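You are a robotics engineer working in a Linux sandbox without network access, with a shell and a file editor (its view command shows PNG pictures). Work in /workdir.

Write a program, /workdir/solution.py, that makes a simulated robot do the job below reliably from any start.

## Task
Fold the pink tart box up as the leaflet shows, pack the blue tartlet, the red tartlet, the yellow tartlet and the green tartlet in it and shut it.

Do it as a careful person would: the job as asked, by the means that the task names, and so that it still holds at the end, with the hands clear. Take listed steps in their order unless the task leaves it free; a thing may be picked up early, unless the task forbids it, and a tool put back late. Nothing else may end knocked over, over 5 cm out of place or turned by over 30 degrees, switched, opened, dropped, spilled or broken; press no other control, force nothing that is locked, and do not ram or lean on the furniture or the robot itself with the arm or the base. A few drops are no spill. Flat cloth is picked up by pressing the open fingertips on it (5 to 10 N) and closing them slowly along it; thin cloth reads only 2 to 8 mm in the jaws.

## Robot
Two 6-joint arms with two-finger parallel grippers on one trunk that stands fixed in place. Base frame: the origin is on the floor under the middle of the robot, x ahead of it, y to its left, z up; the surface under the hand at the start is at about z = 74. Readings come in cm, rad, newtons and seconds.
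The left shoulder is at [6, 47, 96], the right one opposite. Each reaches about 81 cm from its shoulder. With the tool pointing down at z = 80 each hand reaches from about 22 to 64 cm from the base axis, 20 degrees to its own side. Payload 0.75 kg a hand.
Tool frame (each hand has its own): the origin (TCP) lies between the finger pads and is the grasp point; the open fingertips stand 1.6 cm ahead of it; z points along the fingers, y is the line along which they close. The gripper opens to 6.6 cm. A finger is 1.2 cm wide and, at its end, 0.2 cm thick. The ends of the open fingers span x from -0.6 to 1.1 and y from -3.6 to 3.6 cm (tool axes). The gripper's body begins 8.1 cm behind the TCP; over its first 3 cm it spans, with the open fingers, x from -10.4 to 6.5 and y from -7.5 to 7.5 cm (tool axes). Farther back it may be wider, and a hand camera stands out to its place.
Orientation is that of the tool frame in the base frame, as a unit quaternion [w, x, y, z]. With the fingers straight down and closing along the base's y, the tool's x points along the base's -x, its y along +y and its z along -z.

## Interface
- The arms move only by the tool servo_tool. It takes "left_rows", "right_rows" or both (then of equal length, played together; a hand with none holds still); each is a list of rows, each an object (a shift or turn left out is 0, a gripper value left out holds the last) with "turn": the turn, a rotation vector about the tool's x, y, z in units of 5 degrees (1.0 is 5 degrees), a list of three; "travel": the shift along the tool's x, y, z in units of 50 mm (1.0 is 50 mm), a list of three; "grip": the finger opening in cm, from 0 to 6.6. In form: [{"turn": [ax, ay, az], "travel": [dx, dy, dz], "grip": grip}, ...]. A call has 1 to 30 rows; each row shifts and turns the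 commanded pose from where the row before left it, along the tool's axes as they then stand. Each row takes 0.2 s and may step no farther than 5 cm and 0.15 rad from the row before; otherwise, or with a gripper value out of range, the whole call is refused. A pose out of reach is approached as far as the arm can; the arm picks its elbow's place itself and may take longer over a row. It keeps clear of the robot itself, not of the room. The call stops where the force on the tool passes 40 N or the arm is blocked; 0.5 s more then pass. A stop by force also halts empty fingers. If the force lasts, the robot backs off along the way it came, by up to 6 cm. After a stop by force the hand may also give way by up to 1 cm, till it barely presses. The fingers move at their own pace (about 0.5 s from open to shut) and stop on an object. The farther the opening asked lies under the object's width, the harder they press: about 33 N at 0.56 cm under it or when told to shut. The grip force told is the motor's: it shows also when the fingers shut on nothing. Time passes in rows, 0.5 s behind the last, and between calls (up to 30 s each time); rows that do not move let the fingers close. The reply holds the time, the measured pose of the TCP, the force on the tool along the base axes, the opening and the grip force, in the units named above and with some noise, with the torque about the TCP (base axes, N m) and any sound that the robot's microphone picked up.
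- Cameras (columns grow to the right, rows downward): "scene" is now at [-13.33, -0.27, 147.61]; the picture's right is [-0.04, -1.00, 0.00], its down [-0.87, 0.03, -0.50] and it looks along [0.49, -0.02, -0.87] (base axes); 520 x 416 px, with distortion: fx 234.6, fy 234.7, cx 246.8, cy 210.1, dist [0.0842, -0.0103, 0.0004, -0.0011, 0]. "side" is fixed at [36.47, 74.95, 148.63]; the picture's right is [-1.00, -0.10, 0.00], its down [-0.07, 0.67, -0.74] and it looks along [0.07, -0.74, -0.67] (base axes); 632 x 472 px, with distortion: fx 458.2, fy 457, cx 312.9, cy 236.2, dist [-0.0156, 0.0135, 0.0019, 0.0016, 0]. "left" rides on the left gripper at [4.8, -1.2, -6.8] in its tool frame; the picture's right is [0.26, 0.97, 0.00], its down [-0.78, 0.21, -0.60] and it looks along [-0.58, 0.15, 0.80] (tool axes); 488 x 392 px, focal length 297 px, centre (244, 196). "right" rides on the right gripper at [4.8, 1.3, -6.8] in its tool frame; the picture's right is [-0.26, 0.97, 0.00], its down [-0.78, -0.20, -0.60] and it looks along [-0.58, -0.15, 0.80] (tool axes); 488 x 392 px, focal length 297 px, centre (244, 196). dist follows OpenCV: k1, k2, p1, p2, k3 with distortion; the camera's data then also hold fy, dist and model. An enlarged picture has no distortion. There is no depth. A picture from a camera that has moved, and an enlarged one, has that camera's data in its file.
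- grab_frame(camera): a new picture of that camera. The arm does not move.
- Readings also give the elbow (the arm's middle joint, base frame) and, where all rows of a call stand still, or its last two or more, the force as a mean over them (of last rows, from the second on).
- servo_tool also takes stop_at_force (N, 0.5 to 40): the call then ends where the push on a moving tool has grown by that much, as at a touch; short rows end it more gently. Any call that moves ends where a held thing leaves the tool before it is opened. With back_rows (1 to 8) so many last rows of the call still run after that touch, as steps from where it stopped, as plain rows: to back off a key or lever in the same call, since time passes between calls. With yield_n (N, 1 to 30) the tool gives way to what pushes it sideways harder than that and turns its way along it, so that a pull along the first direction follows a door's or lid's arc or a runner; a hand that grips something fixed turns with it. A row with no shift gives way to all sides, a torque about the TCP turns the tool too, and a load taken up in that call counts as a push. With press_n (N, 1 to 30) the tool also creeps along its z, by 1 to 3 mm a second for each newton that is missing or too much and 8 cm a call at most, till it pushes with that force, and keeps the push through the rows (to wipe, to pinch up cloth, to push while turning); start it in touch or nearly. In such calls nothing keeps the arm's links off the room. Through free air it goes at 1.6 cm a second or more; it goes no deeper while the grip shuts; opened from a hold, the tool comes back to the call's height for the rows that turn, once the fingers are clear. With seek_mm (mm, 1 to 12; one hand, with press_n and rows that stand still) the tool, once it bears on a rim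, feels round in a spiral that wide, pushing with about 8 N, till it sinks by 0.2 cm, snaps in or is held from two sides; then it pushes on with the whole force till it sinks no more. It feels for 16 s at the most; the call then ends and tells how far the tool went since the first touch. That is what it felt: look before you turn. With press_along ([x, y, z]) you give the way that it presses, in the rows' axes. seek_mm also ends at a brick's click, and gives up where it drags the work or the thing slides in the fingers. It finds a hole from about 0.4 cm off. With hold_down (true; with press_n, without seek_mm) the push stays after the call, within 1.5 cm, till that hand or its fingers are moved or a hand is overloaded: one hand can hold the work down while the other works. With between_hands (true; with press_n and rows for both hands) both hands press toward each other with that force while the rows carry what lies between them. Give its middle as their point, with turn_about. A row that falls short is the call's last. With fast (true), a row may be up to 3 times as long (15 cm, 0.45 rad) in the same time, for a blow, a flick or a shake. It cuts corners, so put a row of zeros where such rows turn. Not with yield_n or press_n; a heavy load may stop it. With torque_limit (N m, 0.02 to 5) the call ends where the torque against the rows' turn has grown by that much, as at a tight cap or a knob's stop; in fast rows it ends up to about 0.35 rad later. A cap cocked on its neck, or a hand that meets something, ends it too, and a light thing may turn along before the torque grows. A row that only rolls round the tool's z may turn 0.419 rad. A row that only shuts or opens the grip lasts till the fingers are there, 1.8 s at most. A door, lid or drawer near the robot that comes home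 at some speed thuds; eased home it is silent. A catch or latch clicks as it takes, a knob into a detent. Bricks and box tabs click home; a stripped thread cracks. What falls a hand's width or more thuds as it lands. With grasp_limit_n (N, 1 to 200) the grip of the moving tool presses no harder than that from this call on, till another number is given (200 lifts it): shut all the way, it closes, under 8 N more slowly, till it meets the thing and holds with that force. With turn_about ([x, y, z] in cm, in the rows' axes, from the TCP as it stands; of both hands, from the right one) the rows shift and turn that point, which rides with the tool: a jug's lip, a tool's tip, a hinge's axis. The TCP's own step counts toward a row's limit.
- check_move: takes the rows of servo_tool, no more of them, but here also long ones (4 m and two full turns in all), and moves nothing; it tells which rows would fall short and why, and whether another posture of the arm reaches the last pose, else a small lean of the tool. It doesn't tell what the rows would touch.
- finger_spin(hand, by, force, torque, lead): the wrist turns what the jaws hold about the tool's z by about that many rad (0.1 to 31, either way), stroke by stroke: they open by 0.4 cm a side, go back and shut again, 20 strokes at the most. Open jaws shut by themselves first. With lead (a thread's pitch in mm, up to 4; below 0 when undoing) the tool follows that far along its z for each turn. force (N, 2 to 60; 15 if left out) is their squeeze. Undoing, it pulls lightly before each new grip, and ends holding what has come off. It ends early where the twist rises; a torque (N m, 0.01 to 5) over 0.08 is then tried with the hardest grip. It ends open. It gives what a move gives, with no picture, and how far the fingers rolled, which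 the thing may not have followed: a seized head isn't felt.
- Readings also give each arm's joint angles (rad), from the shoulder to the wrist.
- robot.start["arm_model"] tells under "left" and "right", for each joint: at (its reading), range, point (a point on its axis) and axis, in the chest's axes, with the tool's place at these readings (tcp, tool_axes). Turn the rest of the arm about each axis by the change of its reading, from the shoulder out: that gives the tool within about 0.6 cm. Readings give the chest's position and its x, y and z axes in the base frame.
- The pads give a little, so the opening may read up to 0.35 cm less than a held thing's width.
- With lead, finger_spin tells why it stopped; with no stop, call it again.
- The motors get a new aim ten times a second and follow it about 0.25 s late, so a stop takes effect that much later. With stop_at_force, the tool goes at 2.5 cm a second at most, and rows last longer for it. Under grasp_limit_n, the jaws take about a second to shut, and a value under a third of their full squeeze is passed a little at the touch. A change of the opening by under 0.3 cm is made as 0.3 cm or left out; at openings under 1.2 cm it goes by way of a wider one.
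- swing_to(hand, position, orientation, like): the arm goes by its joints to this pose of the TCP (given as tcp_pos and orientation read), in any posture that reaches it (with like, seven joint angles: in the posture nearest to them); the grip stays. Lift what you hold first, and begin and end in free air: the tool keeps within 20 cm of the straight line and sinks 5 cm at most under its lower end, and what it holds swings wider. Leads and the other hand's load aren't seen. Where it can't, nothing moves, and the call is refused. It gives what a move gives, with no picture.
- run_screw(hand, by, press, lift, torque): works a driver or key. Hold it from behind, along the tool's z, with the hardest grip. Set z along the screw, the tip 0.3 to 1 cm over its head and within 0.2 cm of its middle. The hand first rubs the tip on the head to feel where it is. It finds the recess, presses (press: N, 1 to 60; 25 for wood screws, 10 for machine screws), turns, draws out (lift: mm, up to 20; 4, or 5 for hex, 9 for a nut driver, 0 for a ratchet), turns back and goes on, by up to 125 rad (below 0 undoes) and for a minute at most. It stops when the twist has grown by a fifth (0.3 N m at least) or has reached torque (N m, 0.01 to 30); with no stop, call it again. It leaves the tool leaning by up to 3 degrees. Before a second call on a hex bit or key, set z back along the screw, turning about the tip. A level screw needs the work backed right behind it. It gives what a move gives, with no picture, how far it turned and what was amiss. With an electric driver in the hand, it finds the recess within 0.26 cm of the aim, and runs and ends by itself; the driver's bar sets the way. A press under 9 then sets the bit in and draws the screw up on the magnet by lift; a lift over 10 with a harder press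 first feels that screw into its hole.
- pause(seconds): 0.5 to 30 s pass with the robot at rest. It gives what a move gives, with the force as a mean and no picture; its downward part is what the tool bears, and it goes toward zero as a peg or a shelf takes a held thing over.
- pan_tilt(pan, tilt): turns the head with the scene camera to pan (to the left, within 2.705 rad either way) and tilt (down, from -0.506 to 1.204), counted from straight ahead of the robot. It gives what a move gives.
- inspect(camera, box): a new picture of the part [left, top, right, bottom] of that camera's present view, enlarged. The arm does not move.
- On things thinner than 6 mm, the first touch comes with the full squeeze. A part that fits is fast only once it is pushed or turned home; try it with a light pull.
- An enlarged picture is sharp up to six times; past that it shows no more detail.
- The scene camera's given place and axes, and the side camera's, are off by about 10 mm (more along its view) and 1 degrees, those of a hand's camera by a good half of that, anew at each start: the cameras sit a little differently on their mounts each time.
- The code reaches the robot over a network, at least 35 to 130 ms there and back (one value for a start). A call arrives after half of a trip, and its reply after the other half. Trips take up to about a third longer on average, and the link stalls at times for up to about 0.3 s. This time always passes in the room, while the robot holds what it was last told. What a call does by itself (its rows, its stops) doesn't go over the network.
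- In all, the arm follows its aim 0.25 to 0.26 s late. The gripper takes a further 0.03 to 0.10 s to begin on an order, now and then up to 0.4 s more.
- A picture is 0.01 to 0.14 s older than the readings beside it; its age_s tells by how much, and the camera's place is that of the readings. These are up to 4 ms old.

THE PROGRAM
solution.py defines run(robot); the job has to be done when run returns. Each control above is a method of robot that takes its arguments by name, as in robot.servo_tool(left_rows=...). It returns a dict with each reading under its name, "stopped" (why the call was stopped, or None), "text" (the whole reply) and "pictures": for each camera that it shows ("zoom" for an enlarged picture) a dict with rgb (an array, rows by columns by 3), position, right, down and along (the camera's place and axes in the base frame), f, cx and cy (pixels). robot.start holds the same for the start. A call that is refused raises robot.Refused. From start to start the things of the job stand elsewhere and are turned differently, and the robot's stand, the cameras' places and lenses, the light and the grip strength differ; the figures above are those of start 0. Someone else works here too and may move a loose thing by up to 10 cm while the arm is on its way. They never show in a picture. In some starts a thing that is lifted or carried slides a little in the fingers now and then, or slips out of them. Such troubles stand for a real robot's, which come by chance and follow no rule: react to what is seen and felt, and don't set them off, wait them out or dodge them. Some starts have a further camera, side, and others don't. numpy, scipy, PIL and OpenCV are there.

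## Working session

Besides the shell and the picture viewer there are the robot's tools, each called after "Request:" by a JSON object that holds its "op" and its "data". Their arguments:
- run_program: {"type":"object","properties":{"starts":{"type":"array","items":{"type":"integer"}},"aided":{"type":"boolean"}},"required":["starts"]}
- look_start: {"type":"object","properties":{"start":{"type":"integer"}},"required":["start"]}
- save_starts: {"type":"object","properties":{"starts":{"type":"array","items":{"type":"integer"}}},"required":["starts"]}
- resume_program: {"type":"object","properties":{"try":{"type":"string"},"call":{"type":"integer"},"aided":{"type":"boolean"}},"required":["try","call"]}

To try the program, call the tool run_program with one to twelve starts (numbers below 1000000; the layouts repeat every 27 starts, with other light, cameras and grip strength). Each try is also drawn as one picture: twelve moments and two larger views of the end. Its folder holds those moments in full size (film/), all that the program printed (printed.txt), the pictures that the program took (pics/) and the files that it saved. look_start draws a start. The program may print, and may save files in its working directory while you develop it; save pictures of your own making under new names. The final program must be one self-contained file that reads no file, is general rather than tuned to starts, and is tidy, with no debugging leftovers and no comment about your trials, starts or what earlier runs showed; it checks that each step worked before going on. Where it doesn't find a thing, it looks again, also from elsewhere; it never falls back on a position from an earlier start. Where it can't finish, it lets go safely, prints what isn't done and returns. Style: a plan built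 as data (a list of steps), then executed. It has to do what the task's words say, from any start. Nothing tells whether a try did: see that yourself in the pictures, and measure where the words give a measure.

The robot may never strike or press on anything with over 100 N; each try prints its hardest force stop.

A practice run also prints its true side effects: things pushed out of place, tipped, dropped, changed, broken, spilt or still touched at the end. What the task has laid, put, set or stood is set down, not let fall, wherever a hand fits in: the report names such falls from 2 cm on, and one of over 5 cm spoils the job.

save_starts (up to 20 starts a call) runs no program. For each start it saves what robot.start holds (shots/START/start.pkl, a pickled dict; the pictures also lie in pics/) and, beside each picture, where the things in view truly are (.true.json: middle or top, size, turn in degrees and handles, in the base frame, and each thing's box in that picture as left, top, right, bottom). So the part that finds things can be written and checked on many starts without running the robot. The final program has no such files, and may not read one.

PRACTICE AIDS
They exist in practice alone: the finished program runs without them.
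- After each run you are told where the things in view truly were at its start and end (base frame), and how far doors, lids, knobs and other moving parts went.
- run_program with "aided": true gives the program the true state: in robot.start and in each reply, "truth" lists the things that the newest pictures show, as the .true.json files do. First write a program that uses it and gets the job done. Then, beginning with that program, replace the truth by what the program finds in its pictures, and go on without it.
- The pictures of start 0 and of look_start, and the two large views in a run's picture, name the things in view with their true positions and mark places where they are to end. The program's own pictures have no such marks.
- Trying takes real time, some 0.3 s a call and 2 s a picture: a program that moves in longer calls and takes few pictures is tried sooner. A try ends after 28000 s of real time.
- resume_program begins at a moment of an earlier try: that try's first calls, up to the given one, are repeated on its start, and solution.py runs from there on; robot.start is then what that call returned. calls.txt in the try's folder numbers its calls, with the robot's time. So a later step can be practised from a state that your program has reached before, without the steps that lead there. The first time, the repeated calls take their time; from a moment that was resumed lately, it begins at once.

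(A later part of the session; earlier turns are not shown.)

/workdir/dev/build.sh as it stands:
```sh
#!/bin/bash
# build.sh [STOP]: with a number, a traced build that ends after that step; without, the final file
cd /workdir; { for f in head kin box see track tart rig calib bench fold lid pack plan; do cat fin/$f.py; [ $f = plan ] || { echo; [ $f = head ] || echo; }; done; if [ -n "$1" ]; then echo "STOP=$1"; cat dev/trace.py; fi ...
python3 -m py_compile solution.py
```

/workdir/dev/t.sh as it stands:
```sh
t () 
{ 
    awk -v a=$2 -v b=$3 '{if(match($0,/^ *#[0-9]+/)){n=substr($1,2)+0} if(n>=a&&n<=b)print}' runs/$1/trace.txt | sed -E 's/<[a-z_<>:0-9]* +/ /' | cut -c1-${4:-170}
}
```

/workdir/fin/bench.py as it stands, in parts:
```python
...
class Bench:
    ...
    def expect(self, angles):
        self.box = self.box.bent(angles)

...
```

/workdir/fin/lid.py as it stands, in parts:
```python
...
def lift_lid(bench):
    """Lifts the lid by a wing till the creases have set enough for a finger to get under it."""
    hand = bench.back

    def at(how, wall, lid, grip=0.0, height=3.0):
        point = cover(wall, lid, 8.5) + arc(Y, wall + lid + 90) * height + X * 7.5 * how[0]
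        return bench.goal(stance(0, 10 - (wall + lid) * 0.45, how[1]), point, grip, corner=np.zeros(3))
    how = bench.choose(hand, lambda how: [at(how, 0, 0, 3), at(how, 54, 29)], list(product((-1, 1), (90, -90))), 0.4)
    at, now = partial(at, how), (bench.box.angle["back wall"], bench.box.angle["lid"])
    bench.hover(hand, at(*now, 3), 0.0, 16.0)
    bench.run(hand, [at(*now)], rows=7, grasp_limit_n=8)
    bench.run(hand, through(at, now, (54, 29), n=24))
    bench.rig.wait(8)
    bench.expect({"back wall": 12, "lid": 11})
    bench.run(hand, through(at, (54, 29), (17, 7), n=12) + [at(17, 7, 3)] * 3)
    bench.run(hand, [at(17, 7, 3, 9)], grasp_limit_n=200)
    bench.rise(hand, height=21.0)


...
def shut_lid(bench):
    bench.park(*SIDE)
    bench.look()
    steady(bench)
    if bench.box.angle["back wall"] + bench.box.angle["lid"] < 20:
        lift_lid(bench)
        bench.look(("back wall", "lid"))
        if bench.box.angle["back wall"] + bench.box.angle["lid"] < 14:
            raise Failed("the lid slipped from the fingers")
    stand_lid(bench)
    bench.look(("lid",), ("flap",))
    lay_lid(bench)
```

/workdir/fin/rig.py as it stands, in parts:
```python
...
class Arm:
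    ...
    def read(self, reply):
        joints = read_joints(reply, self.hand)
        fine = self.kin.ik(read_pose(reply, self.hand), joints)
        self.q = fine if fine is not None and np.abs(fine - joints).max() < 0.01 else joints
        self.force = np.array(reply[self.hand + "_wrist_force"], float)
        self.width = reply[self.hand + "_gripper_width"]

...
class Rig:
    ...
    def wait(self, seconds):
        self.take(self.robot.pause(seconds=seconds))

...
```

```bash
cd /workdir; cat runs/069_start379/log.txt | cut -c1-200; sed -E 's/<[a-z_<>:0-9]* +/ /' runs/069_start379/trace.txt | cut -c1-170 | sed -n '12,50p'; echo ...; sed -E 's/<[a-z_<>:0-9]* +/ /' runs/069_start379/trace.txt | cut -c1-170 | tail -48
```

```text
resumed /workdir/runs/068_start379/s15.npy 0.0
15 #377 t854 nd crease the flap  bw=-1(1) flap=52(50) 39.7,-2.8,362 
   plan blue [33.75 49.75] 1.14 left 20 50 0 [42.58 -5.23] 1s
16 #414 t911 k the blue tartlet  39.4,-3.3,362 
   plan red [49.75 39.75] 1.02 left 10 0 30 [36.38 -5.39] 1s
17 #447 t952 ck the red tartlet  39.3,-3.4,361 
   plan yellow [ 57.5  -27.25] 1.23 right 10 0 0 [42.3  1.1] 0s
18 #477 t991 the yellow tartlet  39.3,-3.4,361 
   plan green [ 35.  -32.5] 0.88 right 10 40 80 [35.69  0.82] 0s
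19 #506 t1026  the green tartlet  39.3,-3.4,361 
   FAILED the lid slipped from the fingers @ shut_lid:1526<action:2104<carry_ou
   again frw=90 wt=82 iw=98 bw=5 lid=9 flap=52 fs=91 ns=90 ffe=94 fbe=92 nfe=93 nbe=92 fw=100 nw=91
20 #531 t1240 shut the lid x2 lid=92(93) flap=92(87) fw=100(99) nw=90(89) 39.7,-4.2,362 
#387 look 40.0,-3.0,361.7 v223/1 err -0.09,-0.41,-0.3  WRONG iw=95(101) wt=85(78) 0.2s
   choose (0, 0, 0) [ 1.9  0.7 10.4 13.5  2.1  2.  23.6 18.9]
#388 travel:969 L -0.0,31.5,10.2 e-0.0,0.2,-0.2 g6.14 P0 F6 |  
#389 hover:996 L -0.4,31.1,0.9 e-0.4,-0.2,-0.3 g6.14 P0 F4 |  
#390 settle:734 L 0.4,31.1,1.6 e0.4,-0.2,0.5 g6.14 P0 F6 |  
#391 settle:734 L -0.1,31.3,1.0 e-0.1,0.0,-0.1 g6.14 P0 F3 |  
#392 pry:1144 L -0.0,31.2,0.2 e-0.0,0.6,0.1 g6.24 P6 F27 |  
#393 pry:1146 L -0.0,31.2,0.2 e-0.0,0.6,0.1 g6.27 P7 F28 |  
#394 pry:1149 L 0.0,31.0,0.4 e0.0,0.4,0.0 g5.82 P7 F22 | flap=5 box=40.0,-2.6,2 
#395 pry:1149 L 0.0,30.9,0.8 e0.0,0.4,0.1 g5.77 P7 F21 | flap=13 
#396 pry:1149 L -0.0,30.5,1.7 e-0.0,0.3,-0.1 g5.54 P7 F22 | flap=37 
#397 pry:1150 |  
#398 pry:1152 L 0.0,30.7,1.9 e0.0,-0.3,0.1 g6.27 P1 F8 | flap=17 
#399 pry:1153 L -0.2,31.3,0.3 e-0.2,-0.0,0.1 g6.27 P0 F8 |  
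#400 raise_back:1396 L -0.4,32.7,1.3 e-0.4,-0.1,-0.2 g3.95 P0 F3 |  
#401 raise_back:1397 L 0.3,30.4,3.3 e0.3,0.1,0.2 g1.59 P0 F6 | flap=25 
#402 raise_back:1402 L 0.3,29.8,3.6 e0.3,-0.5,0.5 g0.26 P0 F6 | flap=48 
#403 raise_back:1405 L -0.2,0.3,20.5 e-0.6,-0.2,-0.9 g0.26 P0 F21 | flap=-36 bw=90 box=39.9,-2.4,2 
#404 look 39.9,-2.9,361.2 v116/1 err -0.03,-0.46,-0.8 bw=91 lid=29 WRONG iw=95(101) wt=85(78) 3.5s
#405 raise_back:1407 L -0.3,30.0,2.3 e-0.3,-0.4,0.0 g0.23 P0 F6 | flap=54 lid=2 box=39.8,-2.4,2 
#406 raise_back:1410 L 0.0,28.8,2.3 e0.0,0.1,-0.2 g0.21 P0 F9 | flap=99 
#407 raise_back:1411 | flap=100 box=39.8,-2.4,1 
#408 raise_back:1412 L -0.3,30.0,2.1 e-0.3,-0.4,-0.2 g0.21 P0 F8 | flap=57 lid=1 box=39.7,-2.4,2 
#409 raise_back:1413 L -0.3,33.0,6.9 e-0.3,-0.2,-0.2 g5.02 P0 F7 | flap=50 
#410 rise:954 L 0.1,33.0,12.7 e0.1,-0.2,0.1 g5.02 P0 F5 |  
#411 travel:969 L -6.9,44.5,22.5 e-0.2,-0.2,0.0 g5.02 P0 F7 | bw=1 
#412 look 39.7,-2.8,361.9 v221/3 err -0.02,-0.40,-0.1 bw=0 lid=5 WRONG iw=96(101) wt=85(78) 4.8s
#413 look 39.7,-2.8,361.8 v222/3 err -0.02,-0.40,-0.2 flap=52 WRONG iw=96(101) wt=85(78) 1.0s
15 #377 t854 nd crease the flap  bw=-1(1) flap=52(50) 39.7,-2.8,362 
#415 rise:954 R 0.9,-0.2,13.5 e0.5,0.1,1.1 g0.00 P0 F5 | bw=2 box=39.5,-2.9,2 
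#416 travel:969 R -8.4,-38.6,23.4 e0.2,0.1,0.9 g0.00 P0 F7 | lid=6 
#418 look 39.4,-3.3,361.6 v241/2 err -0.08,-0.42,-0.4  WRONG wt=84(78) iw=96(101) 0.2s
   tartlets {'b': array([ 0.05, -1.05]), 'r': array([-0.15, -0.95]), 'y': array([-0.5 , -0.05]), 'g': array([-0.5,  0.1])}
   plan blue [33.75 49.75] 1.14 left 20 50 0 [42.58 -5.23] 1s
   choose [31.47 44.77 80.63] [ 1.8  4.7 11.2  7.3 46.4  4.2  9.2 33.3]
#419 travel:969 L -6.3,48.8,10.2 e-0.1,0.1,-0.3 g6.53 P0 F3 |  
#420 hover:996 L -6.4,48.6,5.0 e-0.2,-0.1,-0.2 g6.53 P0 F3 |  
   sight [34.15 50.27 74.  ] moved [0.4  0.52]
#422 take_tartlet:1714 L -3.5,53.3,3.8 e0.2,-0.4,-0.1 g6.53 P0 F6 |  
...
#560 look 39.4,-3.4,360.5 v206/7 err -0.04,-0.41,-0.5 bw=5 lid=9 WRONG wt=82(93) iw=98(86) 4.3s
   again frw=90 wt=82 iw=98 bw=5 lid=9 flap=52 fs=91 ns=90 ffe=94 fbe=92 nfe=93 nbe=92 fw=100 nw=91
#561 look 39.4,-3.4,360.5 v206/8 err -0.01,-0.41,-0.5  WRONG wt=81(93) iw=98(86) 0.3s
#562 travel:969 R -0.1,-6.1,11.1 e-0.1,0.2,0.0 g4.89 P0 F7 |  
#563 hover:996 R -0.2,-6.0,9.0 e-0.2,0.2,-0.1 g4.89 P0 F7 |  
#564 look 39.4,-3.4,360.5 v199/6 err -0.03,-0.41,-0.5  WRONG wt=81(93) iw=98(86) 0.3s
#565 steady:1442 R -0.1,-6.0,7.0 e-0.1,0.2,-0.1 g4.89 P0 F7 |  
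#566 settle:734 R 0.2,-6.2,7.1 e0.2,0.1,-0.0 g4.89 P0 F9 |  
#567 plant:1001 R 0.3,-6.2,6.3 e0.3,0.1,0.2 g4.94 P13 F28 | wt=94 
#568 look 39.4,-3.4,360.5 v197/4 err -0.02,-0.42,-0.5  WRONG wt=81(94) iw=98(86) 0.3s
   choose (-1, 90) [ 2.   0.8 13.6  2.5  6.3  4.3 10.7 29.6]
#569 travel:969 L -7.2,21.3,14.0 e0.3,-0.1,-0.4 g2.99 P0 F7 | blu=42.9,-4.8,75.7 
#570 hover:996 L -7.2,21.4,5.4 e0.3,0.0,-0.1 g2.99 P0 F3 |  
#571 settle:734 L -7.3,21.1,6.5 e0.2,-0.3,1.0 g2.99 P0 F7 | red=36.5,-4.8,75.7 
#572 settle:734 L -7.6,21.5,5.5 e-0.1,0.1,0.0 g2.99 P0 F5 |  
#573 lift_lid:1458 L -7.6,21.5,5.4 e-0.1,0.1,-0.1 g0.23 P0 F5 | nw=90 box=39.5,-3.0,1 
#574 lift_lid:1459 L -7.6,9.7,13.3 e-0.1,0.1,-0.3 g0.26 P0 F16 | nw=91 lid=23 blu=43.0,-4.8,75.7 red=36.6,-4.8,75.7 gre=36.0,1.3,75.7 
#575 lift_lid:1460 | yel=42.5,1.8,75.7 
#576 lift_lid:1462 L -7.6,20.1,8.0 e-0.1,-0.0,0.0 g2.96 P0 F9 | nw=89 lid=9 
#577 lift_lid:1463 L -7.5,17.8,13.0 e0.0,0.1,-0.5 g2.96 P0 F4 |  
#578 rise:954 L -7.6,17.8,19.0 e-0.1,0.0,-0.5 g2.96 P0 F4 |  
#580 look 39.5,-3.4,360.5 v178/5 err -0.05,-0.37,-0.5 bw=8 lid=10 WRONG wt=81(94) iw=99(86) 4.4s
   choose None [ 2.1  2.8  7.8  1.7  8.6  0.7 23.5 19.3]
#582 travel:969 L 0.1,34.4,20.1 e0.1,-0.1,0.0 g0.00 P0 F6 |  
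#583 hover:996 L -0.0,34.3,2.6 e-0.0,-0.2,0.1 g0.00 P0 F7 |  
#584 stand_lid:1480 L 0.0,26.4,2.4 e0.0,-0.1,-0.1 g0.00 P0 F6 |  
#586 stand_lid:1482 L -0.0,4.8,16.7 e-0.0,-0.0,-0.6 g0.00 P1 F8 | lid=25 box=39.6,-3.0,1 
#587 stand_lid:1483 | blu=43.1,-4.8,75.7 red=36.7,-4.8,75.7 
#588 stand_lid:1484 L -0.5,4.7,11.0 e-0.5,-0.6,-0.1 g0.00 P2 F5 | lid=32 bw=90 nbe=91 blu=43.1,-4.9,75.7 red=36.7,-4.9,75.7 
#589 stand_lid:1485 L -0.4,7.3,7.5 e-0.4,-0.6,-0.1 g6.55 P2 F4 |  
#590 stand_lid:1486 L -0.3,6.2,6.3 e-0.3,0.0,-0.7 g6.24 P2 F9 | lid=58 gre=36.1,1.3,75.7 
#591 stand_lid:1487 |  
#593 look 39.5,-3.4,360.5 v109/2 err -0.06,-0.42,-0.5 lid=58 flap=52 WRONG wt=81(94) iw=99(86) 2.2s
#594 lay_lid:1503 L -0.4,5.9,6.5 e-0.4,-0.3,-0.5 g6.24 P2 F3 | lid=57 
#595 lay_lid:1505 R 0.4,-8.3,14.4 e0.4,0.1,0.4 g4.89 P0 F2 | wt=93 box=39.6,-3.1,0 blu=43.0,-5.0,75.7 red=36.6,-4.9,75.7 yel=42.5,1.7,75.7 gre=36.0,1.2,75.7 
#596 lay_lid:1506 L -0.6,5.7,6.2 e-0.6,-0.4,-0.6 g6.01 P4 F11 R -0.4,-6.0,10.0 e-0.4,0.1,0.0 g4.89 P2 F10 | flap=113 lid=61 box=39.5,-3.2,1 red=36.6,-5.0,75.7 yel=42.5,1.
#597 lay_lid:1507 L -0.6,5.2,5.7 e-0.6,-0.5,-0.5 g5.93 P5 F12 R -0.5,-6.3,6.4 e-0.5,0.5,0.1 g4.89 P2 F9 | flap=124 lid=77 box=39.5,-3.4,1 blu=43.0,-5.2,75.7 red=36.6,-5.3
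#598 lay_lid:1508 L -0.7,5.6,4.8 e-0.7,-0.1,-1.1 g5.69 P5 F8 R -0.1,-12.3,7.8 e-0.1,-0.0,0.1 g4.89 P0 F10 | bw=88 nbe=90 lid=93 flap=87 box=39.6,-3.6,2 blu=43.1,-5.5,75.7
#599 lay_lid:1511 L -0.6,5.6,5.2 e-0.6,-0.1,-0.2 g5.67 P9 F23 | bw=90 lid=92 flap=88 blu=43.2,-5.5,75.7 gre=36.0,0.6,75.7 
#600 lay_lid:1512 | box=39.7,-3.7,2 blu=43.3,-5.6,75.7 red=36.8,-5.7,75.7 yel=42.6,1.2,75.7 gre=36.1,0.5,75.7 
#601 lay_lid:1513 L -0.4,5.6,5.1 e-0.4,-0.3,-0.3 g6.29 P0 F9 | box=39.8,-3.8,2 blu=43.3,-5.7,75.7 red=36.9,-5.8,75.7 yel=42.6,1.0,75.7 gre=36.2,0.4,75.7 
#602 rise:954 L -0.1,5.6,21.5 e-0.1,-0.4,-0.9 g6.29 P0 F4 R -0.1,-12.8,23.1 e-0.1,-0.5,-0.1 g4.89 P0 F6 | lid=93 bw=88 flap=87 fw=99 
#603 travel:969 R -7.3,-38.5,23.1 e0.3,-0.2,0.6 g4.89 P0 F8 |  
#604 travel:969 L -6.8,44.6,22.8 e0.1,-0.6,0.3 g6.29 P0 F6 |  
#605 lay_lid:1515 |  
#606 look 39.7,-4.2,361.8 v146/2 err -0.05,-0.40,-0.2 bw=88 lid=92 WRONG wt=81(93) iw=99(86) 5.0s
#607 look 39.7,-4.2,361.8 v145/2 err -0.06,-0.42,-0.2 flap=92 WRONG wt=81(93) iw=99(86) flap=92(87) 1.6s
20 #531 t1240 shut the lid x2 lid=92(93) flap=92(87) fw=100(99) nw=90(89) 39.7,-4.2,362 
```

```bash
cd /workdir; . dev/t.sh; t 069_start379 531 561 190; for d in runs/066_* runs/065_*; do echo -n "$d "; grep -A3 "lift_lid:" $d/trace.txt | grep " look .*bw=" | sed -E 's/.*(bw=[-0-9]+ lid=[-0-9]+).*/\1/' | tr '\n' ' '; echo; done; for d in runs/061_*; do echo -n "$d "; grep -A3 "lift_lid:" $d/trace.txt | grep " look .*bw=" | sed -E 's/.*(bw=[-0-9]+ lid=[-0-9]+).*/\1/' | tr '\n' ' '; echo; done
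```

```text
#532 look 39.3,-3.4,361.5 v220/1 err -0.00,-0.37,-0.5  WRONG wt=83(78) 0.3s
#533 travel:969 R -0.2,-6.1,11.1 e-0.2,0.1,0.0 g4.91 P0 F7 |  
#534 hover:996 R -0.1,-6.0,9.2 e-0.1,0.2,0.1 g4.91 P0 F4 |  
#535 look 39.3,-3.4,361.4 v213/2 err -0.00,-0.38,-0.6  WRONG wt=83(78) 0.3s
#536 steady:1442 R -0.2,-6.0,7.3 e-0.2,0.2,0.3 g4.91 P0 F6 |  
#537 settle:734 R -0.0,-6.2,6.8 e-0.0,0.0,-0.3 g4.91 P0 F6 |  
#538 settle:734 R 0.2,-6.2,7.6 e0.2,0.1,0.5 g4.91 P0 F4 |  
#539 settle:734 R -0.1,-6.3,7.1 e-0.1,-0.1,-0.0 g4.91 P0 F2 |  
#540 plant:1001 R 0.2,-6.1,6.4 e0.2,0.2,0.3 g4.97 P13 F29 | wt=87 iw=94 box=39.4,-2.9,2 blu=42.9,-4.7,75.7 red=36.5,-4.8,75.7 gre=35.8,1.3,75.7 
#541 look 39.4,-3.3,361.5 v208/2 err -0.04,-0.44,-0.5  WRONG wt=82(87) iw=98(93) 0.3s
   choose (-1, 90) [ 1.9  0.8 13.7  2.4  6.3  4.3  9.9 30. ]
#542 travel:969 L -7.4,21.7,14.8 e0.1,-0.2,0.4 g2.96 P0 F8 | wt=91 iw=89 yel=42.3,1.9,75.7 
#543 hover:996 L -7.7,21.8,4.7 e-0.2,-0.1,0.5 g2.96 P0 F4 |  
#544 settle:734 L -7.7,21.8,4.2 e-0.2,-0.1,-0.0 g2.96 P0 F5 |  
#545 lift_lid:1458 L -7.5,21.6,4.2 e0.0,-0.2,-0.0 g0.23 P0 F6 | wt=92 nw=91 fs=90 ns=90 box=39.5,-2.9,2 gre=35.9,1.3,75.7 
#546 lift_lid:1459 L -7.5,9.6,13.2 e0.0,0.1,-0.4 g0.23 P0 F16 | nw=92 iw=88 lid=20 box=39.5,-2.9,1 blu=43.0,-4.7,75.7 red=36.6,-4.8,75.7 yel=42.4,1.9,75.7 gre=35.9,1.4,75.7 
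#547 lift_lid:1460 | gre=36.0,1.4,75.7 
#548 lift_lid:1462 L -7.1,19.6,9.0 e0.4,-0.6,1.0 g3.04 P0 F8 | wt=94 iw=87 nw=89 lid=6 box=39.6,-2.9,1 
#549 lift_lid:1463 L -7.0,17.7,14.2 e0.5,-0.0,0.7 g3.04 P0 F5 |  
#550 rise:954 L -7.2,17.6,20.2 e0.3,-0.1,0.8 g3.04 P0 F4 | yel=42.5,1.9,75.7 
#552 look 39.5,-3.3,361.1 v164/21 err -0.07,-0.36,0.1 bw=6 lid=8 WRONG wt=82(94) iw=98(87) nw=99(89) 4.4s
   FAILED the lid slipped from the fingers @ shut_lid:1526<action:2104<carry_ou
#553 open_by:984 L -7.5,17.4,20.5 e0.3,-0.1,1.0 g4.52 P0 F5 R 0.4,-6.3,6.4 e0.6,0.1,0.3 g6.42 P0 F7 | wt=93 iw=86 box=39.4,-3.0,1 blu=42.9,-4.9,75.7 red=36.5,-4.9,75.7 yel=42.4,1.8,75.7 gre=
#554 ease_off:987 L -7.5,17.4,21.6 e0.2,-0.2,1.1 g4.52 P0 F7 R 0.6,-6.1,7.7 e0.4,0.0,0.4 g6.40 P0 F7 |  
#555 open_by:984 L -7.6,17.4,21.8 e0.2,-0.2,1.3 g6.60 P0 F3 R 0.6,-6.1,7.7 e0.4,0.0,0.4 g6.40 P0 F7 |  
#556 rise:954 R -0.0,-6.5,13.1 e-0.2,-0.3,-0.2 g6.40 P0 F6 |  
#557 travel:969 L -6.4,44.9,23.4 e0.1,-0.2,0.9 g6.60 P0 F6 | bw=7 
#558 travel:969 R -7.8,-38.7,23.1 e0.1,-0.3,0.7 g6.40 P0 F7 |  
#559 look 39.4,-3.4,360.5 v203/8 err -0.03,-0.42,-0.5 bw=5 lid=8 WRONG wt=82(93) iw=98(86) 4.2s
#560 look 39.4,-3.4,360.5 v206/7 err -0.04,-0.41,-0.5 bw=5 lid=9 WRONG wt=82(93) iw=98(86) 4.3s
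   again frw=90 wt=82 iw=98 bw=5 lid=9 flap=52 fs=91 ns=90 ffe=94 fbe=92 nfe=93 nbe=92 fw=100 nw=91
#561 look 39.4,-3.4,360.5 v206/8 err -0.01,-0.41,-0.5  WRONG wt=81(93) iw=98(86) 0.3s
runs/066_start351 bw=5 lid=7 bw=5 lid=9 
runs/066_start353 bw=5 lid=11 
runs/066_start355 bw=5 lid=10 
runs/066_start356 bw=5 lid=8 bw=7 lid=11 
runs/066_start357 
runs/066_start358 bw=5 lid=11 
runs/066_start360 bw=5 lid=10 
runs/066_start363 bw=3 lid=11 bw=4 lid=12 
runs/066_start367 
runs/066_start371 bw=4 lid=11 
runs/066_start374 bw=5 lid=16 
runs/066_start375 bw=4 lid=11 
runs/065_start324 bw=6 lid=17 
runs/065_start325 bw=6 lid=11 
runs/065_start327 bw=6 lid=12 
runs/065_start331 bw=5 lid=11 
runs/065_start335 bw=6 lid=15 
runs/065_start337 bw=5 lid=11 
runs/065_start339 bw=5 lid=12 
runs/065_start341 bw=6 lid=8 
runs/065_start344 bw=4 lid=11 
runs/065_start346 bw=6 lid=14 
runs/065_start348 bw=-0 lid=9 bw=0 lid=9 bw=1 lid=8 bw=0 lid=9 
runs/065_start350 bw=6 lid=12 
runs/061_start298 bw=15 lid=11 
runs/061_start299 bw=9 lid=15 
runs/061_start300 bw=16 lid=10 
runs/061_start302 bw=15 lid=13 
runs/061_start303 bw=20 lid=6 
runs/061_start304 bw=17 lid=12 
runs/061_start305 bw=14 lid=17 
runs/061_start306 bw=19 lid=7 
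runs/061_start307 bw=17 lid=9 
runs/061_start310 bw=16 lid=15 
runs/061_start317 bw=19 lid=6 
runs/061_start320 bw=18 lid=8 
```

```bash
cd /workdir; python3 - <<'E'
s=open('fin/lid.py').read()
s=s.replace('''    bench.rig.wait(8)
    bench.expect({"back wall": 12, "lid": 11})''','''    bench.rig.wait(18)
    bench.expect({"back wall": 8, "lid": 10})''')
s=s.replace('bench.box.angle["lid"] < 14:','bench.box.angle["lid"] < 13:')
open('fin/lid.py','w').write(s)
E
dev/build.sh 99; rm -rf keep/fin070; cp -r fin keep/fin070
```

```text
(no output)
```

Request:
{"op": "run_program", "data": {"starts": [405,406,407,408,409,410,411,412,413,414,425,431], "aided": true}}

```text
start 405: the program ran to its end; ended at 1221 s after 605 calls; force stops 0; side effects: none; picture: runs/070_start405/film.png
truly, at the start (base frame, cm): pink tart box middle [41.4, -17.4, 74.1], turned -6.0 degrees; blue tartlet middle [41.5, 23.2, 75.4], turned -20.0 degrees; pink tart box inside top [41.4, -17.2, 74.3], turned -6.0 degrees; red tartlet middle [43.9, 36.4, 75.4], turned 59.0 degrees; yellow tartlet middle [28.6, -50.3, 75.4], turned -179.0 degrees; green tartlet middle [59.4, -36.7, 75.4], turned -41.0 degrees; pink tart box left lid wing middle [33.7, 5.4, 74.1], turned to 0.0 degrees (shut 90.0, open 0.0); pink tart box lid middle [43.5, 4.0, 74.1], turned to 0.0 degrees (shut 90.0, open 0.0); pink tart box left back ear middle [31.5, -5.6, 74.1], turned to 0.0 degrees (shut 90.0, open 0.0); pink tart box back wall middle [42.5, -6.4, 74.1], turned to -0.0 degrees (shut 90.0, open 0.0); pink tart box lid flap middle [44.5, 14.0, 74.1], turned to 0.0 degrees (shut 90.0, open 0.0); pink tart box wall top middle [40.0, -31.5, 74.1], turned to -0.0 degrees (shut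 90.0, open 0.0); pink tart box inner wall middle [39.7, -34.7, 74.1], turned to -0.0 degrees (shut 90.0, open 0.0); pink tart box front wall middle [40.3, -28.4, 74.1], turned to -0.0 degrees (shut 90.0, open 0.0); pink tart box right lid wing middle [53.4, 3.4, 74.1], turned to 0.0 degrees (shut 90.0, open 0.0); pink tart box left front ear middle [29.4, -27.0, 74.1], turned to -0.0 degrees (shut 90.0, open 0.0)
truly, at the end (base frame, cm): pink tart box middle [40.7, -2.6, 74.1], turned -1.0 degrees; blue tartlet middle [37.5, -4.1, 75.7], turned -11.0 degrees; pink tart box inside top [40.7, -2.4, 74.3], turned -1.0 degrees; red tartlet middle [43.4, -4.5, 75.7], turned -19.0 degrees; yellow tartlet middle [37.6, 1.6, 75.7], turned -142.0 degrees; green tartlet middle [43.7, 1.5, 75.7], turned -4.0 degrees; pink tart box wall top middle [40.5, -10.4, 79.8], turned to 92.3 degrees (shut 90.0, open 0.0); pink tart box left front ear middle [35.3, -10.3, 77.0], turned to 89.6 degrees (shut 90.0, open 0.0); pink tart box front wall middle [40.5, -10.8, 77.0], turned to 89.5 degrees (shut 90.0, open 0.0); pink tart box inner wall middle [40.5, -10.0, 77.0], turned to 87.0 degrees (shut 90.0, open 0.0); pink tart box lid flap middle [40.6, -9.6, 77.0], turned to 86.0 degrees (shut 90.0, open 0.0); pink tart box right front ear middle [45.7, -10.5, 77.0], turned to 89.6 degrees (shut 90.0, open 0.0); pink tart box left back ear middle [35.6, 5.3, 77.0], turned to 90.1 degrees (shut 90.0, open 0.0); pink tart box back wall middle [40.8, 5.7, 77.0], turned to 87.9 degrees (shut 90.0, open 0.0)
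truly, parts that move: pink tart box left lid wing turns from 90 (shut) to 0 (open) degrees: 0 at the start, 0 to 159 on the way, 88.2 at the end; pink tart box lid turns from 90 (shut) to 0 (open) degrees: 0 at the start, -0.4 to 93.8 on the way, 93.8 at the end; pink tart box left back ear turns from 90 (shut) to 0 (open) degrees: 0 at the start, -65 to 155.3 on the way, 90.1 at the end; pink tart box back wall turns from 90 (shut) to 0 (open) degrees: -0 at the start, -0.6 to 90.5 on the way, 87.9 at the end; pink tart box lid flap turns from 90 (shut) to 0 (open) degrees: 0 at the start, -37.2 to 116.5 on the way, 86 at the end; pink tart box wall top turns from 90 (shut) to 0 (open) degrees: -0 at the start, -1.4 to 94.2 on the way, 92.3 at the end; pink tart box inner wall turns from 90 (shut) to 0 (open) degrees: -0 at the start, -0 to 135.8 on the way, 87 at the end; pink tart box front wall turns from 90 (shut) to 0 (open) degrees: -0 at the start, -0.2 to 90.6 on the way, 89.5 at the end

start 406: the program ran to its end; ended at 1283 s after 619 calls; force stops 0; side effects: none; picture: runs/070_start406/film.png
truly, at the start (base frame, cm): pink tart box middle [40.1, -1.3, 74.1], turned -14.0 degrees; blue tartlet middle [33.8, 50.8, 75.4], turned -109.0 degrees; pink tart box inside top [40.1, -1.1, 74.3], turned -14.0 degrees; red tartlet middle [49.9, 40.7, 75.4], turned -149.0 degrees; yellow tartlet middle [58.0, -27.2, 75.4], turned -144.0 degrees; green tartlet middle [35.5, -32.6, 75.4], turned -6.0 degrees; pink tart box front wall middle [37.4, -12.0, 74.1], turned to -0.0 degrees (shut 90.0, open 0.0); pink tart box wall top middle [36.7, -15.1, 74.1], turned to -0.0 degrees (shut 90.0, open 0.0); pink tart box left front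 ear middle [26.8, -9.1, 74.1], turned to -0.0 degrees (shut 90.0, open 0.0); pink tart box inner wall middle [35.9, -18.2, 74.1], turned to -0.0 degrees (shut 90.0, open 0.0); pink tart box left side middle [29.4, 1.3, 74.1], turned to -0.0 degrees (shut 90.0, open 0.0); pink tart box right front ear middle [48.2, -14.4, 74.1], turned to -0.0 degrees (shut 90.0, open 0.0); pink tart box left lid wing middle [35.7, 22.3, 74.1], turned to 0.0 degrees (shut 90.0, open 0.0); pink tart box right side middle [50.8, -4.0, 74.1], turned to -0.0 degrees (shut 90.0, open 0.0); pink tart box lid middle [45.3, 19.6, 74.1], turned to 0.0 degrees (shut 90.0, open 0.0); pink tart box left back ear middle [32.0, 11.8, 74.1], turned to 0.0 degrees (shut 90.0, open 0.0)
truly, at the end (base frame, cm): pink tart box middle [39.9, -2.8, 74.1], turned -1.0 degrees; blue tartlet middle [36.9, -4.4, 75.7], turned 166.0 degrees; red tartlet middle [42.7, -4.7, 75.7], turned 156.0 degrees; yellow tartlet middle [36.7, 1.5, 75.7], turned 159.0 degrees; green tartlet middle [42.9, 1.4, 75.7], turned -36.0 degrees; pink tart box wall top middle [39.8, -10.7, 79.8], turned to 92.5 degrees (shut 90.0, open 0.0); pink tart box left front ear middle [34.6, -10.6, 77.0], turned to 89.6 degrees (shut 90.0, open 0.0); pink tart box front wall middle [39.8, -11.0, 77.0], turned to 89.5 degrees (shut 90.0, open 0.0); pink tart box inner wall middle [39.8, -10.3, 77.0], turned to 86.7 degrees (shut 90.0, open 0.0); pink tart box lid flap middle [39.9, -9.8, 77.0], turned to 86.0 degrees (shut 90.0, open 0.0); pink tart box right front ear middle [45.1, -10.7, 77.0], turned to 89.6 degrees (shut 90.0, open 0.0); pink tart box left back ear middle [34.8, 5.1, 77.0], turned to 90.0 degrees (shut 90.0, open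 0.0); pink tart box back wall middle [40.1, 5.4, 77.0], turned to 88.0 degrees (shut 90.0, open 0.0); pink tart box left side middle [31.8, -2.7, 77.0], turned to 89.7 degrees (shut 90.0, open 0.0); pink tart box lid middle [40.0, -2.1, 79.6], turned to 93.8 degrees (shut 90.0, open 0.0); pink tart box left lid wing middle [32.2, -2.3, 77.4], turned to 89.0 degrees (shut 90.0, open 0.0)
truly, parts that move: pink tart box front wall turns from 90 (shut) to 0 (open) degrees: -0 at the start, -0.1 to 90.5 on the way, 89.5 at the end; pink tart box wall top turns from 90 (shut) to 0 (open) degrees: -0 at the start, -0.1 to 94.1 on the way, 92.5 at the end; pink tart box left front ear turns from 90 (shut) to 0 (open) degrees: -0 at the start, -62.8 to 154.1 on the way, 89.6 at the end; pink tart box inner wall turns from 90 (shut) to 0 (open) degrees: -0 at the start, -0 to 130 on the way, 86.7 at the end; pink tart box left side turns from 90 (shut) to 0 (open) degrees: -0 at the start, -0 to 156.3 on the way, 89.7 at the end; pink tart box right front ear turns from 90 (shut) to 0 (open) degrees: -0 at the start, -70.8 to 155.3 on the way, 89.6 at the end; pink tart box left lid wing turns from 90 (shut) to 0 (open) degrees: 0 at the start, 0 to 161.5 on the way, 89 at the end; pink tart box right side turns from 90 (shut) to 0 (open) degrees: -0 at the start, -0 to 158.7 on the way, 89.7 at the end

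start 407: the program ran to its end; ended at 1227 s after 591 calls; force stops 0; side effects: none; picture: runs/070_start407/film.png
truly, at the start (base frame, cm): pink tart box middle [45.0, 8.9, 74.1], turned -35.0 degrees; blue tartlet middle [37.8, 38.3, 75.4], turned 127.0 degrees; pink tart box inside top [45.1, 9.1, 74.3], turned -35.0 degrees; red tartlet middle [56.2, 46.1, 75.4], turned -152.0 degrees; yellow tartlet middle [32.4, -28.7, 75.4], turned -178.0 degrees; green tartlet middle [47.2, -22.0, 75.4], turned -22.0 degrees; pink tart box inner wall middle [35.1, -5.3, 74.1], turned to -0.0 degrees (shut 90.0, open 0.0); pink tart box wall top middle [36.9, -2.7, 74.1], turned to -0.0 degrees (shut 90.0, open 0.0); pink tart box front wall middle [38.7, -0.1, 74.1], turned to -0.0 degrees (shut 90.0, open 0.0); pink tart box right front ear middle [47.9, -6.2, 74.1], turned to -0.0 degrees (shut 90.0, open 0.0); pink tart box left front ear middle [29.9, 6.4, 74.1], turned to -0.0 degrees (shut 90.0, open 0.0); pink tart box left side middle [36.0, 15.2, 74.1], turned to -0.0 degrees (shut 90.0, open 0.0); pink tart box left back ear middle [42.2, 24.0, 74.1], turned to 0.0 degrees (shut 90.0, open 0.0); pink tart box right side middle [54.1, 2.6, 74.1], turned to -0.0 degrees (shut 90.0, open 0.0); pink tart box back wall middle [51.3, 18.0, 74.1], turned to -0.0 degrees (shut 90.0, open 0.0); pink tart box left lid wing middle [49.4, 32.5, 74.1], turned to 0.0 degrees (shut 90.0, open 0.0)
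truly, at the end (base frame, cm): pink tart box middle [39.7, -3.4, 74.1], turned -4.0 degrees; blue tartlet middle [36.2, -4.9, 75.7], turned 69.0 degrees; pink tart box inside top [39.7, -3.3, 74.3], turned -4.0 degrees; red tartlet middle [42.5, -5.4, 75.7], turned 153.0 degrees; yellow tartlet middle [36.6, 1.3, 75.7], turned -84.0 degrees; green tartlet middle [42.9, 0.7, 75.7], turned -31.0 degrees; pink tart box wall top middle [39.1, -11.3, 79.8], turned to 92.7 degrees (shut 90.0, open 0.0); pink tart box left front ear middle [34.0, -10.9, 77.0], turned to 89.6 degrees (shut 90.0, open 0.0); pink tart box front wall middle [39.1, -11.6, 77.0], turned to 89.5 degrees (shut 90.0, open 0.0); pink tart box inner wall middle [39.2, -10.9, 77.0], turned to 86.5 degrees (shut 90.0, open 0.0); pink tart box lid flap middle [39.2, -10.4, 76.8], turned to 85.4 degrees (shut 90.0, open 0.0); pink tart box right front ear middle [44.3, -11.6, 77.0], turned to 89.6 degrees (shut 90.0, open 0.0); pink tart box left back ear middle [35.0, 4.7, 77.0], turned to 90.0 degrees (shut 90.0, open 0.0); pink tart box back wall middle [40.2, 4.8, 77.0], turned to 88.0 degrees (shut 90.0, open 0.0); pink tart box lid middle [39.7, -2.7, 79.5], turned to 94.4 degrees (shut 90.0, open 0.0); pink tart box left side middle [31.6, -2.9, 77.0], turned to 90.5 degrees (shut 90.0, open 0.0)
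truly, parts that move: pink tart box inner wall turns from 90 (shut) to 0 (open) degrees: -0 at the start, -0 to 137.8 on the way, 86.5 at the end; pink tart box wall top turns from 90 (shut) to 0 (open) degrees: -0 at the start, -0.6 to 94.2 on the way, 92.7 at the end; pink tart box front wall turns from 90 (shut) to 0 (open) degrees: -0 at the start, -0.2 to 90.6 on the way, 89.5 at the end; pink tart box right front ear turns from 90 (shut) to 0 (open) degrees: -0 at the start, -70.3 to 156.5 on the way, 89.6 at the end; pink tart box left front ear turns from 90 (shut) to 0 (open) degrees: -0 at the start, -62.8 to 156.2 on the way, 89.6 at the end; pink tart box left side turns from 90 (shut) to 0 (open) degrees: -0 at the start, -0 to 156.2 on the way, 90.5 at the end; pink tart box left back ear turns from 90 (shut) to 0 (open) degrees: 0 at the start, -62.8 to 154.7 on the way, 90 at the end; pink tart box right side turns from 90 (shut) to 0 (open) degrees: -0 at the start, -0 to 158.6 on the way, 90.5 at the end

start 408: the program ran to its end; ended at 1298 s after 631 calls; force stops 0; side effects: none; picture: runs/070_start408/film.png
truly, at the start (base frame, cm): pink tart box middle [45.4, -3.6, 74.1], turned 6.0 degrees; blue tartlet middle [52.4, 38.6, 75.4], turned -179.0 degrees; pink tart box inside top [45.4, -3.4, 74.3], turned 6.0 degrees; red tartlet middle [63.2, 35.9, 75.4], turned 110.0 degrees; yellow tartlet middle [67.1, -30.8, 75.4], turned -153.0 degrees; green tartlet middle [35.6, -34.9, 75.4], turned 57.0 degrees; pink tart box left lid wing middle [33.3, 17.1, 74.1], turned to 0.0 degrees (shut 90.0, open 0.0); pink tart box lid middle [43.1, 17.8, 74.1], turned to 0.0 degrees (shut 90.0, open 0.0); pink tart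 box lid flap middle [42.1, 27.8, 74.1], turned to 0.0 degrees (shut 90.0, open 0.0); pink tart box left back ear middle [33.4, 5.9, 74.1], turned to 0.0 degrees (shut 90.0, open 0.0); pink tart box back wall middle [44.3, 7.4, 74.1], turned to -0.0 degrees (shut 90.0, open 0.0); pink tart box right lid wing middle [52.9, 19.2, 74.1], turned to 0.0 degrees (shut 90.0, open 0.0); pink tart box left front ear middle [35.7, -15.5, 74.1], turned to -0.0 degrees (shut 90.0, open 0.0); pink tart box right back ear middle [55.2, 8.3, 74.1], turned to 0.0 degrees (shut 90.0, open 0.0); pink tart box left side middle [34.5, -4.8, 74.1], turned to -0.0 degrees (shut 90.0, open 0.0); pink tart box front wall middle [46.6, -14.5, 74.1], turned to -0.0 degrees (shut 90.0, open 0.0)
truly, at the end (base frame, cm): pink tart box middle [39.5, -3.2, 74.1], turned 3.0 degrees; blue tartlet middle [43.4, -4.5, 75.7], turned 120.0 degrees; pink tart box inside top [39.5, -3.1, 74.3], turned 3.0 degrees; red tartlet middle [36.9, -4.9, 75.7], turned -9.0 degrees; yellow tartlet middle [42.5, 1.7, 75.7], turned -104.0 degrees; green tartlet middle [36.1, 1.5, 75.7], turned 135.0 degrees; pink tart box wall top middle [39.9, -11.1, 79.8], turned to 92.8 degrees (shut 90.0, open 0.0); pink tart box left front ear middle [34.7, -11.3, 77.0], turned to 89.6 degrees (shut 90.0, open 0.0); pink tart box front wall middle [39.9, -11.4, 77.0], turned to 89.5 degrees (shut 90.0, open 0.0); pink tart box inner wall middle [39.8, -10.7, 77.0], turned to 86.5 degrees (shut 90.0, open 0.0); pink tart box lid flap middle [39.8, -10.2, 76.8], turned to 85.4 degrees (shut 90.0, open 0.0); pink tart box right front ear middle [45.1, -10.8, 77.0], turned to 89.6 degrees (shut 90.0, open 0.0); pink tart box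 left side middle [31.3, -3.6, 77.0], turned to 90.1 degrees (shut 90.0, open 0.0); pink tart box back wall middle [39.0, 5.0, 77.0], turned to 87.9 degrees (shut 90.0, open 0.0); pink tart box left back ear middle [33.9, 4.3, 77.0], turned to 89.9 degrees (shut 90.0, open 0.0); pink tart box left lid wing middle [31.8, -3.2, 77.3], turned to 90.6 degrees (shut 90.0, open 0.0)
truly, parts that move: pink tart box left lid wing turns from 90 (shut) to 0 (open) degrees: 0 at the start, 0 to 163 on the way, 90.6 at the end; pink tart box lid turns from 90 (shut) to 0 (open) degrees: 0 at the start, -0.4 to 94.5 on the way, 94.4 at the end; pink tart box lid flap turns from 90 (shut) to 0 (open) degrees: 0 at the start, -34.7 to 125 on the way, 85.4 at the end; pink tart box left back ear turns from 90 (shut) to 0 (open) degrees: 0 at the start, -68 to 152.9 on the way, 89.9 at the end; pink tart box back wall turns from 90 (shut) to 0 (open) degrees: -0 at the start, -0.4 to 90.5 on the way, 87.9 at the end; pink tart box right lid wing turns from 90 (shut) to 0 (open) degrees: 0 at the start, 0 to 165.1 on the way, 97.2 at the end; pink tart box left front ear turns from 90 (shut) to 0 (open) degrees: -0 at the start, -68 to 155.6 on the way, 89.6 at the end; pink tart box right back ear turns from 90 (shut) to 0 (open) degrees: 0 at the start, -71.4 to 155.5 on the way, 89.5 at the end

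start 409: the program ran to its end; ended at 1219 s after 589 calls; force stops 0; side effects: none; picture: runs/070_start409/film.png
truly, at the start (base frame, cm): pink tart box middle [39.1, -6.8, 74.1], turned 12.0 degrees; blue tartlet middle [36.4, 34.4, 75.4], turned 40.0 degrees; pink tart box inside top [39.1, -6.7, 74.3], turned 12.0 degrees; red tartlet middle [64.5, 27.6, 75.4], turned 126.0 degrees; yellow tartlet middle [31.5, -34.9, 75.4], turned 177.0 degrees; green tartlet middle [60.1, -18.1, 75.4], turned -158.0 degrees; pink tart box lid middle [34.5, 14.2, 74.1], turned to 0.0 degrees (shut 90.0, open 0.0); pink tart box back wall middle [36.8, 3.9, 74.1], turned to -0.0 degrees (shut 90.0, open 0.0); pink tart box left lid wing middle [24.8, 12.4, 74.1], turned to 0.0 degrees (shut 90.0, open 0.0); pink tart box right lid wing middle [44.1, 16.7, 74.1], turned to 0.0 degrees (shut 90.0, open 0.0); pink tart box left back ear middle [26.1, 1.3, 74.1], turned to 0.0 degrees (shut 90.0, open 0.0); pink tart box left front ear middle [30.7, -19.7, 74.1], turned to -0.0 degrees (shut 90.0, open 0.0); pink tart box lid flap middle [32.4, 24.0, 74.1], turned to 0.0 degrees (shut 90.0, open 0.0); pink tart box left side middle [28.4, -9.2, 74.1], turned to -0.0 degrees (shut 90.0, open 0.0); pink tart box right back ear middle [47.6, 6.0, 74.1], turned to 0.0 degrees (shut 90.0, open 0.0); pink tart box front wall middle [41.5, -17.6, 74.1], turned to -0.0 degrees (shut 90.0, open 0.0)
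truly, at the end (base frame, cm): pink tart box middle [40.1, -3.6, 74.1], turned -4.0 degrees; blue tartlet middle [36.3, -4.9, 75.7], turned -28.0 degrees; pink tart box inside top [40.1, -3.4, 74.3], turned -4.0 degrees; red tartlet middle [43.2, -5.5, 75.7], turned 89.0 degrees; yellow tartlet middle [43.3, 0.4, 75.7], turned 154.0 degrees; green tartlet middle [36.9, 1.2, 75.7], turned -59.0 degrees; pink tart box wall top middle [39.5, -11.4, 79.8], turned to 92.5 degrees (shut 90.0, open 0.0); pink tart box left front ear middle [34.3, -11.1, 77.0], turned to 89.6 degrees (shut 90.0, open 0.0); pink tart box front wall middle [39.5, -11.8, 77.0], turned to 89.5 degrees (shut 90.0, open 0.0); pink tart box inner wall middle [39.5, -11.0, 77.0], turned to 86.8 degrees (shut 90.0, open 0.0); pink tart box lid flap middle [39.6, -10.6, 76.8], turned to 85.3 degrees (shut 90.0, open 0.0); pink tart box right front ear middle [44.7, -11.8, 77.0], turned to 89.6 degrees (shut 90.0, open 0.0); pink tart box left back ear middle [35.4, 4.6, 77.0], turned to 89.5 degrees (shut 90.0, open 0.0); pink tart box back wall middle [40.6, 4.6, 77.0], turned to 88.0 degrees (shut 90.0, open 0.0); pink tart box lid middle [40.1, -2.9, 79.5], turned to 94.5 degrees (shut 90.0, open 0.0); pink tart box left side middle [31.9, -3.0, 77.0], turned to 89.9 degrees (shut 90.0, open 0.0)
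truly, parts that move: pink tart box lid turns from 90 (shut) to 0 (open) degrees: 0 at the start, -0.3 to 94.5 on the way, 94.5 at the end; pink tart box back wall turns from 90 (shut) to 0 (open) degrees: -0 at the start, -0.3 to 90.5 on the way, 88 at the end; pink tart box left lid wing turns from 90 (shut) to 0 (open) degrees: 0 at the start, 0 to 170.7 on the way, 90.4 at the end; pink tart box right lid wing turns from 90 (shut) to 0 (open) degrees: 0 at the start, 0 to 170 on the way, 100.2 at the end; pink tart box left back ear turns from 90 (shut) to 0 (open) degrees: 0 at the start, -63.3 to 151.5 on the way, 89.5 at the end; pink tart box left front ear turns from 90 (shut) to 0 (open) degrees: -0 at the start, -63.4 to 156.2 on the way, 89.6 at the end; pink tart box lid flap turns from 90 (shut) to 0 (open) degrees: 0 at the start, -39.9 to 126.9 on the way, 85.3 at the end; pink tart box left side turns from 90 (shut) to 0 (open) degrees: -0 at the start, -0 to 156.4 on the way, 89.9 at the end

start 410: the program ran to its end; ended at 1291 s after 612 calls; force stops 1, the hardest at 40 N; side effects: none; picture: runs/070_start410/film.png
truly, at the start (base frame, cm): pink tart box middle [46.9, 3.8, 74.1], turned 170.0 degrees; blue tartlet middle [35.7, 35.1, 75.4], turned 0.0 degrees; pink tart box inside top [46.9, 3.6, 74.3], turned 170.0 degrees; red tartlet middle [44.4, 37.8, 75.4], turned 57.0 degrees; yellow tartlet middle [40.8, -37.3, 75.4], turned -173.0 degrees; green tartlet middle [68.9, -30.0, 75.4], turned -154.0 degrees; pink tart box right back ear middle [34.2, -4.9, 74.1], turned to 0.0 degrees (shut 90.0, open 0.0); pink tart box right lid wing middle [33.4, -16.0, 74.1], turned to 0.0 degrees (shut 90.0,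 open 0.0); pink tart box back wall middle [45.0, -7.0, 74.1], turned to -0.0 degrees (shut 90.0, open 0.0); pink tart box lid middle [43.2, -17.4, 74.1], turned to 0.0 degrees (shut 90.0, open 0.0); pink tart box right side middle [36.1, 5.7, 74.1], turned to -0.0 degrees (shut 90.0, open 0.0); pink tart box lid flap middle [41.4, -27.3, 74.1], turned to 0.0 degrees (shut 90.0, open 0.0); pink tart box left lid wing middle [52.9, -19.4, 74.1], turned to 0.0 degrees (shut 90.0, open 0.0); pink tart box right front ear middle [38.0, 16.3, 74.1], turned to -0.0 degrees (shut 90.0, open 0.0); pink tart box left back ear middle [55.9, -8.7, 74.1], turned to 0.0 degrees (shut 90.0, open 0.0); pink tart box left side middle [57.8, 1.9, 74.1], turned to -0.0 degrees (shut 90.0, open 0.0)
truly, at the end (base frame, cm): pink tart box middle [39.2, 3.5, 74.1], turned 177.0 degrees; blue tartlet middle [42.3, -1.2, 75.7], turned -52.0 degrees; pink tart box inside top [39.2, 3.4, 74.3], turned 177.0 degrees; red tartlet middle [35.8, -0.4, 75.7], turned -107.0 degrees; yellow tartlet middle [42.4, 5.0, 75.7], turned -174.0 degrees; green tartlet middle [35.7, 5.3, 75.7], turned -40.0 degrees; pink tart box wall top middle [39.7, 11.4, 79.8], turned to 92.6 degrees (shut 90.0, open 0.0); pink tart box right front ear middle [34.5, 11.7, 77.0], turned to 89.6 degrees (shut 90.0, open 0.0); pink tart box front wall middle [39.7, 11.7, 77.0], turned to 89.5 degrees (shut 90.0, open 0.0); pink tart box inner wall middle [39.6, 11.0, 77.0], turned to 86.7 degrees (shut 90.0, open 0.0); pink tart box lid flap middle [39.6, 10.6, 77.2], turned to 86.9 degrees (shut 90.0, open 0.0); pink tart box left front ear middle [44.8, 11.1, 76.9], turned to 89.6 degrees (shut 90.0, open 0.0); pink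 tart box right side middle [31.1, 4.0, 77.0], turned to 89.8 degrees (shut 90.0, open 0.0); pink tart box right lid wing middle [31.5, 3.6, 77.5], turned to 89.0 degrees (shut 90.0, open 0.0); pink tart box back wall middle [38.7, -4.7, 77.0], turned to 87.9 degrees (shut 90.0, open 0.0); pink tart box right back ear middle [33.6, -4.0, 77.0], turned to 90.0 degrees (shut 90.0, open 0.0)
truly, parts that move: pink tart box right back ear turns from 90 (shut) to 0 (open) degrees: 0 at the start, -61.7 to 154 on the way, 90 at the end; pink tart box right lid wing turns from 90 (shut) to 0 (open) degrees: 0 at the start, 0 to 163.5 on the way, 89 at the end; pink tart box back wall turns from 90 (shut) to 0 (open) degrees: -0 at the start, -0.9 to 90.5 on the way, 87.9 at the end; pink tart box lid turns from 90 (shut) to 0 (open) degrees: 0 at the start, -0.4 to 92.9 on the way, 92.9 at the end; pink tart box right side turns from 90 (shut) to 0 (open) degrees: -0 at the start, -0 to 155.9 on the way, 89.8 at the end; pink tart box lid flap turns from 90 (shut) to 0 (open) degrees: 0 at the start, -39.3 to 123 on the way, 86.9 at the end; pink tart box left lid wing turns from 90 (shut) to 0 (open) degrees: 0 at the start, 0 to 166.8 on the way, 98.6 at the end; pink tart box right front ear turns from 90 (shut) to 0 (open) degrees: -0 at the start, -61.7 to 154.5 on the way, 89.6 at the end

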